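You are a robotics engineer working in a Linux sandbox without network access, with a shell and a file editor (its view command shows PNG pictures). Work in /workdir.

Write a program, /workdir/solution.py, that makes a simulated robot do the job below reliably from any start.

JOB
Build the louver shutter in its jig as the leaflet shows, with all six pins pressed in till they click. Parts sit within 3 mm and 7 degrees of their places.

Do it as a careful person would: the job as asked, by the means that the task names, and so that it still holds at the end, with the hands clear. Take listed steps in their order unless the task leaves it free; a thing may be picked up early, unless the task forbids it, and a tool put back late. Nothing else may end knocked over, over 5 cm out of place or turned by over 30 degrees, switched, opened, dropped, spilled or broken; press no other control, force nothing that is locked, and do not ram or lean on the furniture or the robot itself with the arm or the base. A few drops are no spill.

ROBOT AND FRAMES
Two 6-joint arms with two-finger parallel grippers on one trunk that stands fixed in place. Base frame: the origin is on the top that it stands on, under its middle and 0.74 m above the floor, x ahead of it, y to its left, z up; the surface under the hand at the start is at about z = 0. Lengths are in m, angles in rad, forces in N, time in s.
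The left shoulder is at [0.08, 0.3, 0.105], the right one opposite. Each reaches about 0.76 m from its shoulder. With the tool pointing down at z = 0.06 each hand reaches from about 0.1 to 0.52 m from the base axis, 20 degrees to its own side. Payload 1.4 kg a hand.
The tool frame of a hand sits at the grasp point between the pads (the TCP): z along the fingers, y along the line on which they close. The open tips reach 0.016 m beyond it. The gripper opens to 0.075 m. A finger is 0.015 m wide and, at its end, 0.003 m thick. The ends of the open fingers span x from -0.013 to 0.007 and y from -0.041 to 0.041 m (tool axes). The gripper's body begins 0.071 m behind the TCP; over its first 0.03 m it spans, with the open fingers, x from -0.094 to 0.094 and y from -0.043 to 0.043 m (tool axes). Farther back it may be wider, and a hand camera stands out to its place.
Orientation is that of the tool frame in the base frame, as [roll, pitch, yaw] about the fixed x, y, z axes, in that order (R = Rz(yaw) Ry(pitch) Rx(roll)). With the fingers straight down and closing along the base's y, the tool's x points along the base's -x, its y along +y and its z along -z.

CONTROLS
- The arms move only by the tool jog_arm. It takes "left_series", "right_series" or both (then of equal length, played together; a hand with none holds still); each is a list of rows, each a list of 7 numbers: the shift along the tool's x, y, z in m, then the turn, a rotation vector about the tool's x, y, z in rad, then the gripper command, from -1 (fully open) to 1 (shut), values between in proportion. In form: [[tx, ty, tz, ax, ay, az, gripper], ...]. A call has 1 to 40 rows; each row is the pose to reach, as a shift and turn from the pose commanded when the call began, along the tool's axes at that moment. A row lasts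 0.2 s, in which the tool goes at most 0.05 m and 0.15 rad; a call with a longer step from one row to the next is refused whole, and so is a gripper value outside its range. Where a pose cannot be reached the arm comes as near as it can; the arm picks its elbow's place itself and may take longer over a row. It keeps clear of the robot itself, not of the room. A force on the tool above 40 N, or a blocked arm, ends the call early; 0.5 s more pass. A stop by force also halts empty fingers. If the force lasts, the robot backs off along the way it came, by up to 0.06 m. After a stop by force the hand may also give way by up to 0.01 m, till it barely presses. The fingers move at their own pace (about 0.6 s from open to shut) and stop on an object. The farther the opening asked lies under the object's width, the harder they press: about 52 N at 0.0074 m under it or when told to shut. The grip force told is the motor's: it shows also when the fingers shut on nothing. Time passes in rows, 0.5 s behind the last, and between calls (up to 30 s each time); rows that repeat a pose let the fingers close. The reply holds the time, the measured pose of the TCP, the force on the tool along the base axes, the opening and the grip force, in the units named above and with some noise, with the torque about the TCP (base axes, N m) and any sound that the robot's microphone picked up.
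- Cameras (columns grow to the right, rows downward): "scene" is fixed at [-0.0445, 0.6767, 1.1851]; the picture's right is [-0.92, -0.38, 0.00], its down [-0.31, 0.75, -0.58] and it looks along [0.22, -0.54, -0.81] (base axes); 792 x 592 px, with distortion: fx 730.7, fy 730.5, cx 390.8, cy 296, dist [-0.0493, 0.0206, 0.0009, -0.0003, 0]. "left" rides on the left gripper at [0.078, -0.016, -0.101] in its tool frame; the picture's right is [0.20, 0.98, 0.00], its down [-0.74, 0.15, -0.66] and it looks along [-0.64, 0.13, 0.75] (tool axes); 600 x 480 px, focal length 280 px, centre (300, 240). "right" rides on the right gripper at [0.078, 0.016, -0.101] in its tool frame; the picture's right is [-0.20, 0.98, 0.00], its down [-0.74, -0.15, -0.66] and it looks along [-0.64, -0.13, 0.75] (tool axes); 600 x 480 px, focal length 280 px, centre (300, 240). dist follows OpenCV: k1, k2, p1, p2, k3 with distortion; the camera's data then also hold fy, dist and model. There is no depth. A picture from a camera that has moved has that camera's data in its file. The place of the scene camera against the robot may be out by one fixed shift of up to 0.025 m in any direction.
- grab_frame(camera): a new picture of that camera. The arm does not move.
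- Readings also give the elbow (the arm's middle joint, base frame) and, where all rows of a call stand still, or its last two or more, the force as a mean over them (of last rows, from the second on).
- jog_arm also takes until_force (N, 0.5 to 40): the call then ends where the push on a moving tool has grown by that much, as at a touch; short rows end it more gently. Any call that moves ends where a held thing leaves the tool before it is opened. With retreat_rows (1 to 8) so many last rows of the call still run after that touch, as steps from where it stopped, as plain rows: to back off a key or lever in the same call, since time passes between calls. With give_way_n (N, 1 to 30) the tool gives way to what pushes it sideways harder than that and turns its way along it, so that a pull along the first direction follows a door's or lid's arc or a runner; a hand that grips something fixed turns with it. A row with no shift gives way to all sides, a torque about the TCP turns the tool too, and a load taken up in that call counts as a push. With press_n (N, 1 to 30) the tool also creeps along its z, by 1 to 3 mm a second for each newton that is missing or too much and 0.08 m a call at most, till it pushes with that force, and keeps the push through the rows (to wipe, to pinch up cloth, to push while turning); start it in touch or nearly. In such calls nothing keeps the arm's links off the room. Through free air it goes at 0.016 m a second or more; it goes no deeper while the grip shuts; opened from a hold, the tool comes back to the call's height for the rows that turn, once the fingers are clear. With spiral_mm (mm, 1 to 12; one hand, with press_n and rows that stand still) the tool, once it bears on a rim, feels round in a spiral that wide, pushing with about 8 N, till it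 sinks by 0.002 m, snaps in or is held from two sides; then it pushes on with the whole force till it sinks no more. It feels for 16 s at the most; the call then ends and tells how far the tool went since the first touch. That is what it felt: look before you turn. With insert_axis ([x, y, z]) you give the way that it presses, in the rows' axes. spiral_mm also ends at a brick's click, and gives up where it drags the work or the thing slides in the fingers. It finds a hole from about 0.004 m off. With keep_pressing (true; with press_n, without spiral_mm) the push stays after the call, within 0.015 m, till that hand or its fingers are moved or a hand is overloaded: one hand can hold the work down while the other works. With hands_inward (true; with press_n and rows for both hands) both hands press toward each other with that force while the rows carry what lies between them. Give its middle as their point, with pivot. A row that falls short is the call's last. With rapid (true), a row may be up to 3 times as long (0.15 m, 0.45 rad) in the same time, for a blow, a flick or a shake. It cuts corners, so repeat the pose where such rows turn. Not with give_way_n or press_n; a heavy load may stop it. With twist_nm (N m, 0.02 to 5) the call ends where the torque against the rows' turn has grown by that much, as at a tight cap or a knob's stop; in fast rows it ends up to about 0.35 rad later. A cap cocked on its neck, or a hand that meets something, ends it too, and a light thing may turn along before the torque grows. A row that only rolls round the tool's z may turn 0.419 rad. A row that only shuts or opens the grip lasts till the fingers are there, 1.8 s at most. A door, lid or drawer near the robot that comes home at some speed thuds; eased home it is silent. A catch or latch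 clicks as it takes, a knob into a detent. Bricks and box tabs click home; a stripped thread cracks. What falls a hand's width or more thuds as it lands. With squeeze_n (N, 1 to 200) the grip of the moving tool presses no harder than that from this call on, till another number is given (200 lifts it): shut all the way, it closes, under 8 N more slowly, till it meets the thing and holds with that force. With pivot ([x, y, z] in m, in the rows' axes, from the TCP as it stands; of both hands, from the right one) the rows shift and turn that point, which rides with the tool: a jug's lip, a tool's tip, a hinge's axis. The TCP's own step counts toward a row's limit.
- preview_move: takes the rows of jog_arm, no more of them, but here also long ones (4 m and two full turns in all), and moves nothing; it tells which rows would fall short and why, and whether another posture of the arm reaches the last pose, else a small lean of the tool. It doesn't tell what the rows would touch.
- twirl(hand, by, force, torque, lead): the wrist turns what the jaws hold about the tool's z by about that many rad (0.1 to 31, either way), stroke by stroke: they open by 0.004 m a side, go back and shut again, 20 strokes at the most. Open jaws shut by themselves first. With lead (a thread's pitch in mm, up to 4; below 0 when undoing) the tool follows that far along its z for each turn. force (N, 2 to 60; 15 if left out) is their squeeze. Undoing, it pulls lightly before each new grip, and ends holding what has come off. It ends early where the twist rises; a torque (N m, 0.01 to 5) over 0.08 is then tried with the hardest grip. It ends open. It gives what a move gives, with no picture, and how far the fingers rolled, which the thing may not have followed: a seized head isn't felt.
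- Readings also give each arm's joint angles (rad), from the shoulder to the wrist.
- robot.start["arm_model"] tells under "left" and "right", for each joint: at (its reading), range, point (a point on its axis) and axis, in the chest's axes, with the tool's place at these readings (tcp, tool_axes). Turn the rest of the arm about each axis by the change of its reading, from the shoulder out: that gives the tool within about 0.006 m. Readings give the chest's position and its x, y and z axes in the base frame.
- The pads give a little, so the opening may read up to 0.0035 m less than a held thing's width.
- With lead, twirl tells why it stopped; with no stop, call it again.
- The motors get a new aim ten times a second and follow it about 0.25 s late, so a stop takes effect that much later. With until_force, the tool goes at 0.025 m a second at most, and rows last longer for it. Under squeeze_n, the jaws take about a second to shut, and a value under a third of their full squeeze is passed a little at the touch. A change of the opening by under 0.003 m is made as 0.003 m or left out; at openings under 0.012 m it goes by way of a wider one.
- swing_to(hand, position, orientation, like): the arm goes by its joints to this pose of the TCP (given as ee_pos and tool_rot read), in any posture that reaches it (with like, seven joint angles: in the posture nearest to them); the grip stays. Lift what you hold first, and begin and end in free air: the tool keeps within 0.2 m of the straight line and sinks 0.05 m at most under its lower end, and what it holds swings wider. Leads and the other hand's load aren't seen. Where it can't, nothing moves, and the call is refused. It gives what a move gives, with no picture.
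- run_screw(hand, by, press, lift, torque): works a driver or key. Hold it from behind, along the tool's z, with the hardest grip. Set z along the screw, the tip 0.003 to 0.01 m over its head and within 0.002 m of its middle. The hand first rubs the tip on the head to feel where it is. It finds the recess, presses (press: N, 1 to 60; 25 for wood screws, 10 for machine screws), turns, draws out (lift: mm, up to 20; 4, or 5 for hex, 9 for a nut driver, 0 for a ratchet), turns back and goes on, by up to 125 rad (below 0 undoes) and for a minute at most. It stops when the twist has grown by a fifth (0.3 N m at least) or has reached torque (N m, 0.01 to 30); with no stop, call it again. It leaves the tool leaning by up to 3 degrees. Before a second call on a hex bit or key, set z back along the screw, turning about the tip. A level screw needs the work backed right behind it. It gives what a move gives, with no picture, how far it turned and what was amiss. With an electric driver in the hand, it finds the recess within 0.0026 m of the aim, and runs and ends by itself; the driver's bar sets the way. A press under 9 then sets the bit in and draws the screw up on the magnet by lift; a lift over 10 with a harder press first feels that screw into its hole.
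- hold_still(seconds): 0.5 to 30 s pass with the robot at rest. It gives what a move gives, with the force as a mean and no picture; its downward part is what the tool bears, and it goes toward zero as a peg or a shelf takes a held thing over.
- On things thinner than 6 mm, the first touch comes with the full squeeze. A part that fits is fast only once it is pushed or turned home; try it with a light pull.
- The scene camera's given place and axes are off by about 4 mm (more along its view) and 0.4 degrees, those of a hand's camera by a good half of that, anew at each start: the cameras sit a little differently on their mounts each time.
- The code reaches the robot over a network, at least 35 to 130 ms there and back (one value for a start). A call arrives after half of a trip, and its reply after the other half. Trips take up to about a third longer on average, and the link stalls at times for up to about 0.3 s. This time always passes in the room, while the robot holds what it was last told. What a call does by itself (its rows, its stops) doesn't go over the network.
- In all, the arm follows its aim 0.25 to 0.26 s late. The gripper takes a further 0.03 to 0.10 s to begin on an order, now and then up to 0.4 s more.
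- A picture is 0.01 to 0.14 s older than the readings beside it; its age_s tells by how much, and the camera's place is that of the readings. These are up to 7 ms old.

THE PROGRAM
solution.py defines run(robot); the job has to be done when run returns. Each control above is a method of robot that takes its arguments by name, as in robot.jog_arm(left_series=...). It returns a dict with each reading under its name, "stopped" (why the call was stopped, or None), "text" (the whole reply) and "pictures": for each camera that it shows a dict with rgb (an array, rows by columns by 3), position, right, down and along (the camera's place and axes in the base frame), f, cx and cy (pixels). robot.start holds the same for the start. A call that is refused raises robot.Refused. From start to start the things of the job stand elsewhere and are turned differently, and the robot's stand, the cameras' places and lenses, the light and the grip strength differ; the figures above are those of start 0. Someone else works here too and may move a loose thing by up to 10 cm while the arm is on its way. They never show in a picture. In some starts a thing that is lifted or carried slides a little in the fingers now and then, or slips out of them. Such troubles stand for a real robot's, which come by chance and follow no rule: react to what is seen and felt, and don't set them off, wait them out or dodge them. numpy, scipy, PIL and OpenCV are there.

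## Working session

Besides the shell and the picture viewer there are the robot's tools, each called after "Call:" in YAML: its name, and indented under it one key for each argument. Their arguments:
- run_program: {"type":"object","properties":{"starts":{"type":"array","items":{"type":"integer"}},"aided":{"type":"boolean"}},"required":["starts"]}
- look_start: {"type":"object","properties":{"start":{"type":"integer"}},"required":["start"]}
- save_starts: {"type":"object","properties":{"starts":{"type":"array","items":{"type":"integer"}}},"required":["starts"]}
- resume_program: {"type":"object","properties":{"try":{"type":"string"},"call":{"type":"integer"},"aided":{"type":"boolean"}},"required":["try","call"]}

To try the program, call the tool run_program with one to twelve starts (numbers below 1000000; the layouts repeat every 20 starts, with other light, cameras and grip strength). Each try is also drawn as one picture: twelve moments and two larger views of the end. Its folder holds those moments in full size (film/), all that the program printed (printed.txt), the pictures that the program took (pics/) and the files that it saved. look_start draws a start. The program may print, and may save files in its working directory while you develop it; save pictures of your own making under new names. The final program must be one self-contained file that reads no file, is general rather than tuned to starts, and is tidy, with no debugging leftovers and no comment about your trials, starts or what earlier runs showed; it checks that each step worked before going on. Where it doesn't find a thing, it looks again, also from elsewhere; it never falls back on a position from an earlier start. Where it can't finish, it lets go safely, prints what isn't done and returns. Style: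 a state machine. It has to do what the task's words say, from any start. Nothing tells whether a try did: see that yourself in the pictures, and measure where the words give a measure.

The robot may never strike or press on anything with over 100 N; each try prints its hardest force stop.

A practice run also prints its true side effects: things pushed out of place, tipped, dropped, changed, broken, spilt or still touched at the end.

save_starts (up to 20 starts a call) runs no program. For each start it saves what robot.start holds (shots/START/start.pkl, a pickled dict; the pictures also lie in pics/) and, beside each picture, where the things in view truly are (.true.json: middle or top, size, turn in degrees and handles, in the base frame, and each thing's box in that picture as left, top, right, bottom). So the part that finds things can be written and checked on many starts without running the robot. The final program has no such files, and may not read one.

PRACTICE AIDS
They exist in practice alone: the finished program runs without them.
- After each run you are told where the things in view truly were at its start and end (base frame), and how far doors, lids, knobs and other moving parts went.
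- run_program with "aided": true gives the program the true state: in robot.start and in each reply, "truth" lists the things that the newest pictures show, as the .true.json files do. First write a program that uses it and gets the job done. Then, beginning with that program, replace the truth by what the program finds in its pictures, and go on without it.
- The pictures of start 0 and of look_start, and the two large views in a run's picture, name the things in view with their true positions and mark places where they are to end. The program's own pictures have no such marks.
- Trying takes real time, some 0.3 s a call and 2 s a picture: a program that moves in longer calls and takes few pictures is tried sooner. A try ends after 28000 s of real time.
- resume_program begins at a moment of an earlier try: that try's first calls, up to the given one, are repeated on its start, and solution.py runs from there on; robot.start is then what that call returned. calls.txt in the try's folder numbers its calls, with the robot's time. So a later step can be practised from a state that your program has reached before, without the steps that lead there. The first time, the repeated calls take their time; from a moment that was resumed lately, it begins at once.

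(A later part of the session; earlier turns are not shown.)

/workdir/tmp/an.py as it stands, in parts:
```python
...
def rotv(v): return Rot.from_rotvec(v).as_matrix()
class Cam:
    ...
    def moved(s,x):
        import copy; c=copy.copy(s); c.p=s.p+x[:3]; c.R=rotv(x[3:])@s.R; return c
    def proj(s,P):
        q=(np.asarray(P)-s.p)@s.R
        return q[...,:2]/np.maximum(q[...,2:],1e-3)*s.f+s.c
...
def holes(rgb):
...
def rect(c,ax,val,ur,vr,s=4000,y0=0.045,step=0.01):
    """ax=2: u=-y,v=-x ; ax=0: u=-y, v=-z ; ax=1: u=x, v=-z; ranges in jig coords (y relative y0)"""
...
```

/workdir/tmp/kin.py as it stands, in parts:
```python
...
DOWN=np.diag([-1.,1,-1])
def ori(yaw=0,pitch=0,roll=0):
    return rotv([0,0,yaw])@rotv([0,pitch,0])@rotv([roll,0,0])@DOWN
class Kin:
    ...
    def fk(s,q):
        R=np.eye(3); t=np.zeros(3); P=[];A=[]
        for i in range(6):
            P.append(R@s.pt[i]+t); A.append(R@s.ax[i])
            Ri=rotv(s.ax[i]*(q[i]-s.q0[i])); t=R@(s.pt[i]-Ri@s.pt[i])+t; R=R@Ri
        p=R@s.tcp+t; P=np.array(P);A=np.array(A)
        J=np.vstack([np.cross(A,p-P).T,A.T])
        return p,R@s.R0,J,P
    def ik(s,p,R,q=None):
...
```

View /workdir/tmp/b.png

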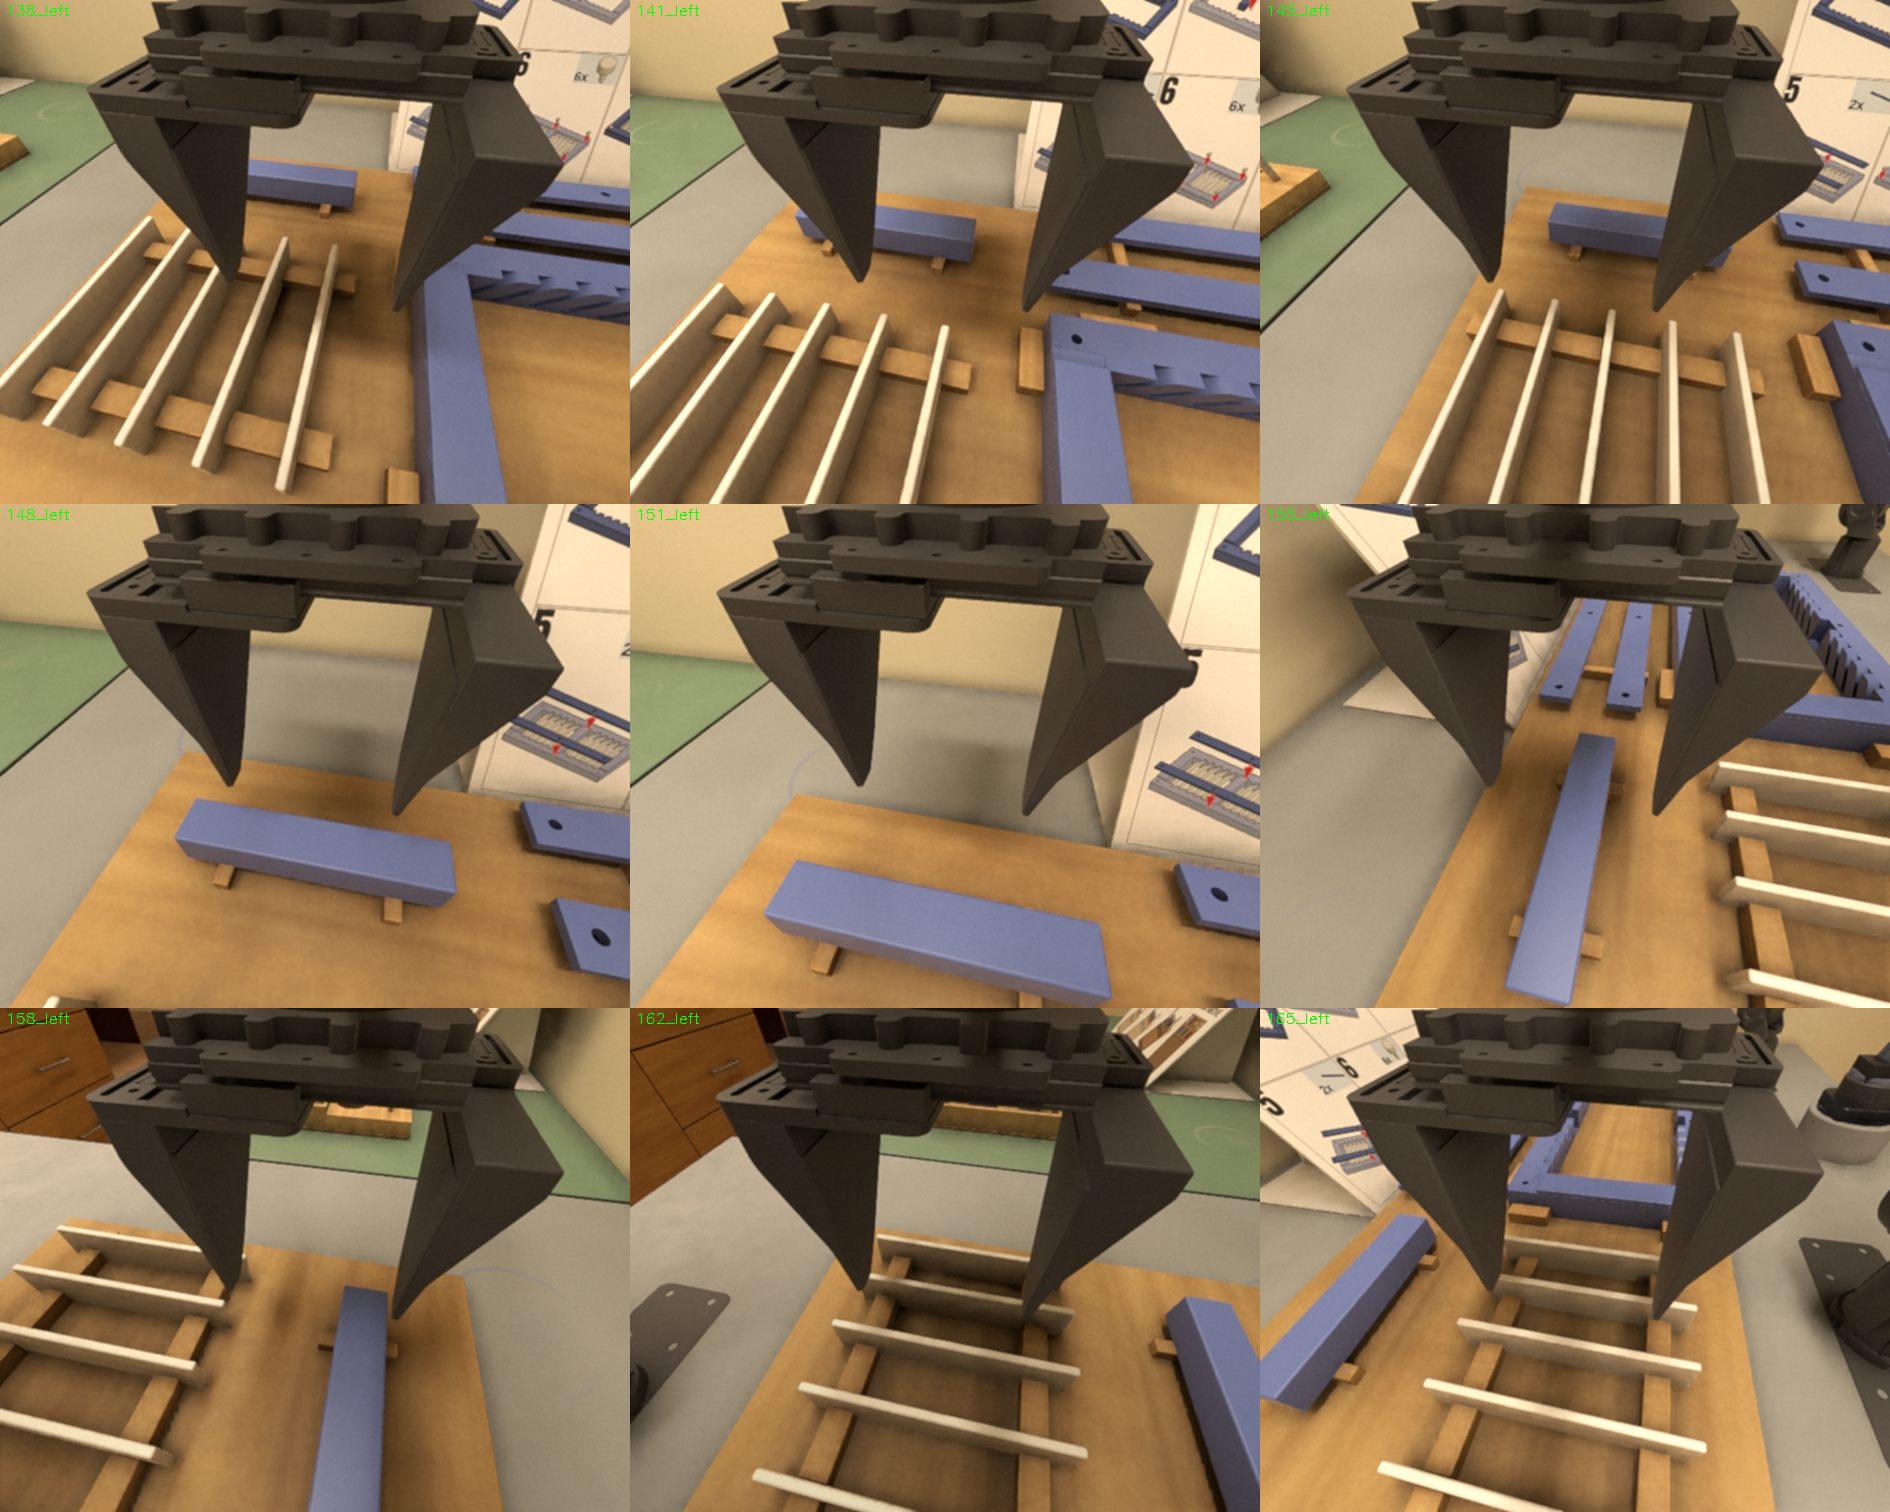

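```bash
cd /workdir/tmp; cat > t7.py <<'E'
from an import *
from kin import Kin
from scipy.optimize import least_squares
st=pickle.load(open('../shots/2/start.pkl','rb'))
L=pickle.load(open('../runs/004_start2/log.pkl','rb'))
K={h:Kin(st['arm_model'][h]) for h in('left','right')}
def model(m):
    xc,a,b,zf,bx,by,bdx,bdy,bz=m
    P=[(xc+sa*a,sb*b,zf) for sa in(-1,1) for sb in (-1,0,1)]
    P+=[(x,sb*b,0.031) for x in (0.431,0.495) for sb in (-1,0,1)]
    P+=[(bx+sa*bdx,by+sb*bdy,bz) for sa in(-1,1) for sb in (-1,0,1)]
    return np.array(P)+[0,0.045,0]
m0=np.array([0.284,0.084,0.170,0.0413,0.446,-0.32,0.024,0.046,0.028])
D=[]
for i,(h,p,R,r,g) in enumerate(L):
    c=Cam(g['pictures'][h]); q=np.array(r[h+'_joint angles'])[[0,1,3,4,5,6]]
    pf,Rf,J,_=K[h].fk(q); J=J.copy(); J[:3]+=np.cross(J[3:].T,c.p-pf).T
    D.append((h,c,J,Rf,holes(c.rgb)))
def cam(x,i):
    h,c,J,Rf,H=D[i]; o=9+(h=='right')*9
    d=J@(x[o:o+6]+x[27+6*i:33+6*i]); d[:3]+=Rf@x[o+6:o+9]
    return c.moved(d)
x=np.r_[m0,np.zeros(18+6*len(D))]; x[18+5]=0.11; x[9+3]=-0.02
for gate in (25,10,4):
    obs=[]
    for i,(h,c,J,Rf,H) in enumerate(D):
        U=cam(x,i).proj(model(x[:9])); d=np.linalg.norm(H[:,None,:2]-U[None],axis=2); k=d.min(1)<gate if len(H) else np.zeros(0,bool)
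        obs.append((H[k,:2],d[k].argmin(1) if k.any() else np.zeros(0,int)))
    def res(x):
        M=model(x[:9])
        return np.concatenate([((cam(x,i).proj(M[b])-a)/0.3).ravel() for i,(a,b) in enumerate(obs)]+[x[27:]/0.004,x[9:27]/np.tile([.05]*6+[.002]*3,2)])
    x=least_squares(res,x,loss='soft_l1',x_scale=0.01,max_nfev=15).x
    print(x[:9],np.degrees(x[9:15]),x[15:18],np.degrees(x[18:24]),x[24:27],sum(len(a) for a,b in obs),x[27:].reshape(-1,6).std(0))
pickle.dump({i:cam(x,i) for i in range(len(D))},open('cams.pkl','wb'))
C={i:cam(x,i) for i in range(len(D))}
a=rect(C[38],2,0.022,(0.47,0.15),(0.56,0.15),2000,step=0.02); b=rect(C[41],2,0.012,(0.47,0.15),(0.56,0.15),2000,step=0.02); c=rect(C[16],2,0.028,(-0.15,-0.47),(0.56,0.15),2000,step=0.02)
d=rect(C[24],2,0.024,(0.25,-0.07),(0.56,0.15),2000,step=0.02); e=rect(C[30],2,0.024,(0.25,-0.07),(0.56,0.15),2000,step=0.02); f=rect(C[17],2,0.012,(-0.15,-0.47),(0.56,0.15),2000,step=0.02)
cv2.imwrite('a.png',np.vstack([np.hstack([a,b,c]),np.hstack([d,e,f])]))
E
python3 t7.py
```

```text
[ 0.2847  0.0837  0.1697  0.0421  0.4435 -0.3212  0.025   0.05    0.0292] [ 0.1161  0.0102  0.2554 -0.8556 -0.0831  0.0211] [-0.0008 -0.0006 -0.0015] [-0.5144  0.1634  0.3489  0.4068 -0.1253  6.3822] [-0.0016  0.0002 -0.0019] 124 [0.0011 0.001  0.0013 0.001  0.0007 0.0003]
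[ 0.2842  0.0839  0.17    0.0419  0.4454 -0.3203  0.0251  0.0501  0.0303] [ 0.1804 -0.1846  0.3418 -0.7809  0.0133  0.1735] [-0.0008 -0.0007 -0.0009] [-0.8017  0.3705  0.2701  0.4089 -0.6488  5.8265] [-0.0019 -0.0008 -0.003 ] 117 [0.0023 0.0028 0.0032 0.0022 0.0021 0.0012]
[ 0.2844  0.0837  0.1701  0.0415  0.4461 -0.3205  0.0251  0.0502  0.0277] [ 0.3836 -0.9342  0.6594 -0.8485  0.2847  0.3987] [-0.0012 -0.0004  0.0019] [-1.4183  0.4868 -0.6088  1.2363 -1.4691  5.0987] [-0.0019 -0.0007  0.0015] 119 [0.0026 0.0017 0.0044 0.0027 0.0031 0.002 ]
```

View /workdir/tmp/a.png

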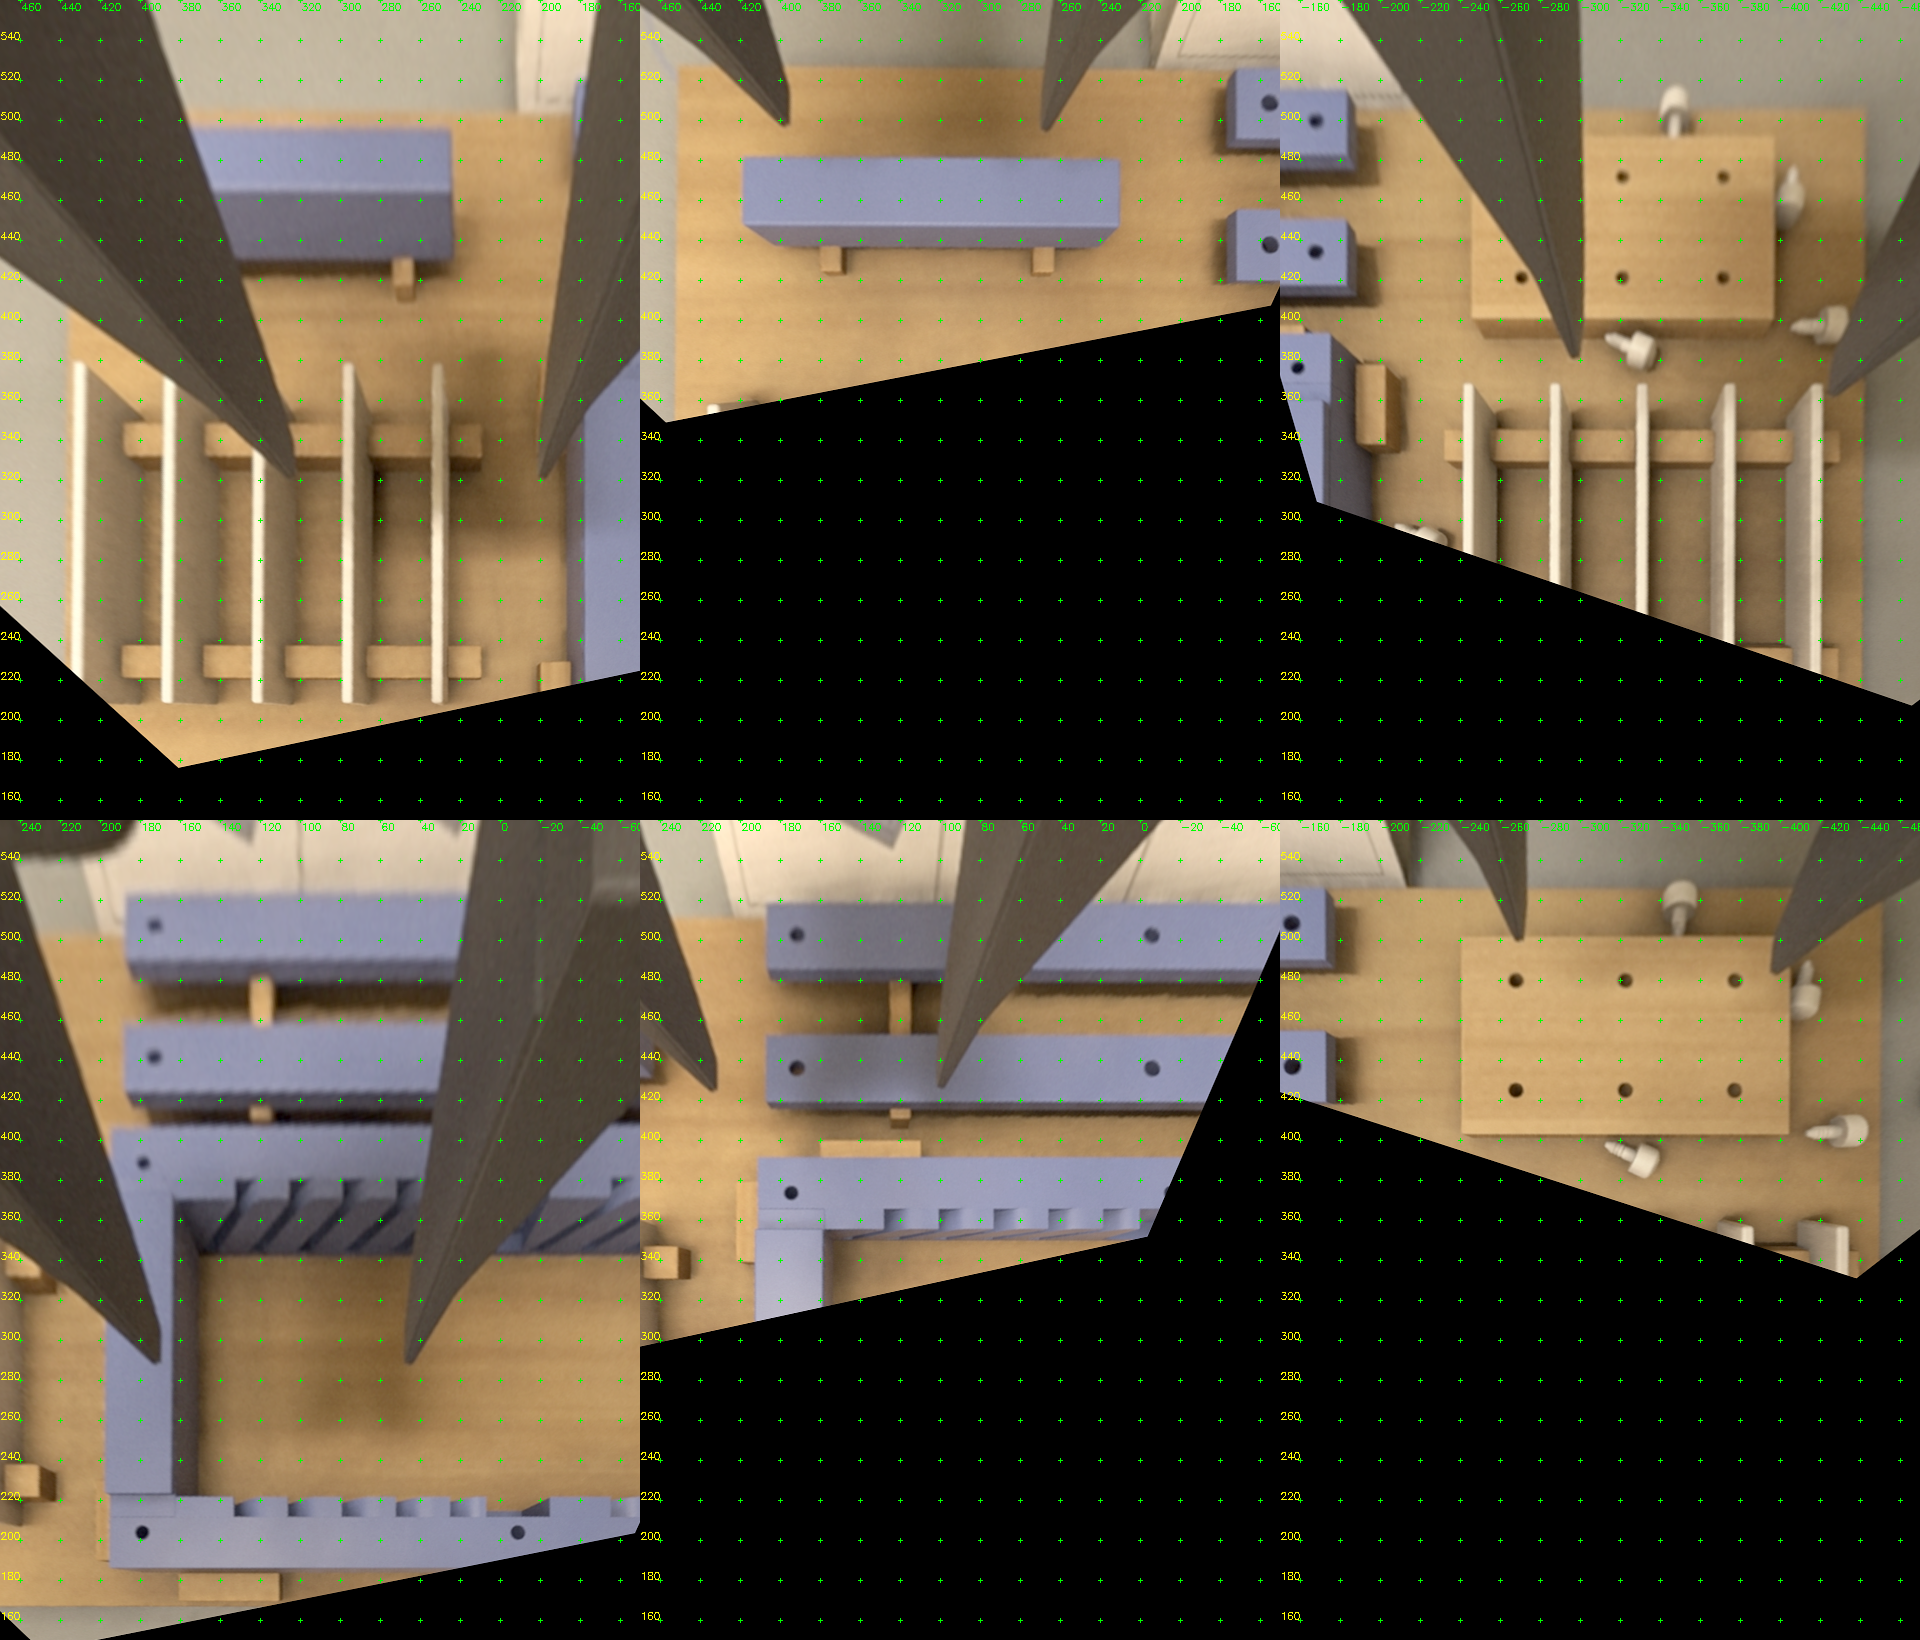

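```bash
cd /workdir/tmp; cat > t8.py <<'E'
from an import *
from kin import Kin, ori, DOWN
st=pickle.load(open('../shots/2/start.pkl','rb'))
K={h:Kin(st['arm_model'][h]) for h in('left','right')}
np.set_printoptions(precision=2)
def best(h,p,R):
    k=K[h]; q0=k.q0.copy(); az=np.arctan2(p[1]-k.pt[0,1],p[0]-k.pt[0,0]); q0[0]=az*k.ax[0,2]
    q,m=k.ik(np.array(p),R,q0); return m
print('slat insertion margins: rows pitch, cols y')
for h,ys in (('left',[-0.04,0.0,0.04,0.08,0.12,0.16,0.22]),('right',[-0.21,-0.15,-0.1,-0.05,0,0.05,0.1,0.15,0.2])):
  for z in (0.05,0.075):
    print(h,z,ys)
    for pitch in (0.2,0,-0.2,-0.4,-0.6,-0.8):
        R=rotv([np.pi/4,0,0])@ori(0,pitch)
        print('  ',pitch,np.array([best(h,[0.284,y,z],R) for y in ys]))
print('strip pick / closing along x, lean about x')
for h,s in (('left',1),('right',-1)):
  for x in (0.431,0.495):
    for lean in (0,0.2,0.4,0.6):
        print(h,x,lean,np.array([best(h,[x,s*y,0.075],ori(-s*np.pi/2,-lean)) for y in (-0.05,0,0.05,0.1,0.15)]))
E
python3 t8.py
```

```text
slat insertion margins: rows pitch, cols y
left 0.05 [-0.04, 0.0, 0.04, 0.08, 0.12, 0.16, 0.22]
   0.2 [-9.   -9.   -9.   -0.43 -0.28 -0.17 -0.03]
   0 [-9.   -9.   -0.5  -0.29 -0.16 -0.04  0.11]
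   -0.2 [-9.   -9.   -0.32 -0.15 -0.02  0.09  0.26]
   -0.4 [-9.   -0.39 -0.17 -0.01  0.12  0.24  0.42]
   -0.6 [-0.58 -0.18 -0.01  0.14  0.27  0.4   0.59]
   -0.8 [-0.21  0.    0.17  0.31  0.46  0.49  0.48]
left 0.075 [-0.04, 0.0, 0.04, 0.08, 0.12, 0.16, 0.22]
   0.2 [-9.   -9.   -9.   -0.52 -0.36 -0.25 -0.11]
   0 [-9.   -9.   -0.62 -0.38 -0.24 -0.13  0.02]
   -0.2 [-9.   -9.   -0.42 -0.24 -0.11  0.    0.17]
   -0.4 [-9.   -0.5  -0.25 -0.1   0.03  0.15  0.32]
   -0.6 [-9.   -0.27 -0.09  0.05  0.18  0.31  0.51]
   -0.8 [-0.3  -0.08  0.08  0.23  0.36  0.49  0.48]
right 0.05 [-0.21, -0.15, -0.1, -0.05, 0, 0.05, 0.1, 0.15, 0.2]
   0.2 [0.39 0.58 0.73 0.74 0.77 0.81 0.85 0.88 0.92]
   0 [0.62 0.76 0.79 0.82 0.9  0.97 1.03 1.01 0.95]
   -0.2 [0.67 0.6  0.59 0.64 0.72 0.84 0.98 0.92 0.88]
   -0.4 [0.48 0.41 0.42 0.47 0.57 0.71 0.87 0.86 0.82]
   -0.6 [0.28 0.23 0.26 0.34 0.46 0.61 0.78 0.82 0.79]
   -0.8 [0.1  0.08 0.13 0.24 0.37 0.54 0.73 0.79 0.76]
right 0.075 [-0.21, -0.15, -0.1, -0.05, 0, 0.05, 0.1, 0.15, 0.2]
   0.2 [0.29 0.48 0.64 0.74 0.77 0.81 0.85 0.88 0.92]
   0 [0.52 0.74 0.79 0.85 0.91 0.97 1.03 1.01 0.95]
   -0.2 [0.74 0.67 0.66 0.7  0.78 0.89 0.98 0.92 0.88]
   -0.4 [0.55 0.48 0.49 0.54 0.63 0.76 0.91 0.86 0.82]
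   -0.6 [0.36 0.31 0.34 0.41 0.52 0.66 0.83 0.82 0.79]
   -0.8 [0.18 0.17 0.21 0.3  0.43 0.59 0.77 0.79 0.76]
strip pick / closing along x, lean about x
left 0.431 0 [-9.   -9.    0.03  0.17  0.24]
left 0.431 0.2 [-9.    0.13  0.26  0.32  0.35]
left 0.431 0.4 [0.29 0.4  0.45 0.46 0.44]
left 0.431 0.6 [0.61 0.64 0.63 0.59 0.52]
left 0.495 0 [-9.   -9.   -9.   -9.    0.01]
left 0.495 0.2 [-9.   -9.   -9.    0.07  0.16]
left 0.495 0.4 [-9.   -9.    0.19  0.26  0.27]
left 0.495 0.6 [-9.    0.38  0.42  0.4   0.36]
right 0.431 0 [-9.   -9.    0.03  0.17  0.24]
right 0.431 0.2 [-9.    0.13  0.26  0.32  0.35]
right 0.431 0.4 [0.29 0.41 0.45 0.46 0.44]
right 0.431 0.6 [0.61 0.64 0.63 0.59 0.52]
right 0.495 0 [-9.   -9.   -9.   -9.    0.01]
right 0.495 0.2 [-9.   -9.   -9.    0.07  0.16]
right 0.495 0.4 [-9.   -9.    0.19  0.26  0.27]
right 0.495 0.6 [-9.    0.38  0.42  0.41  0.36]
```

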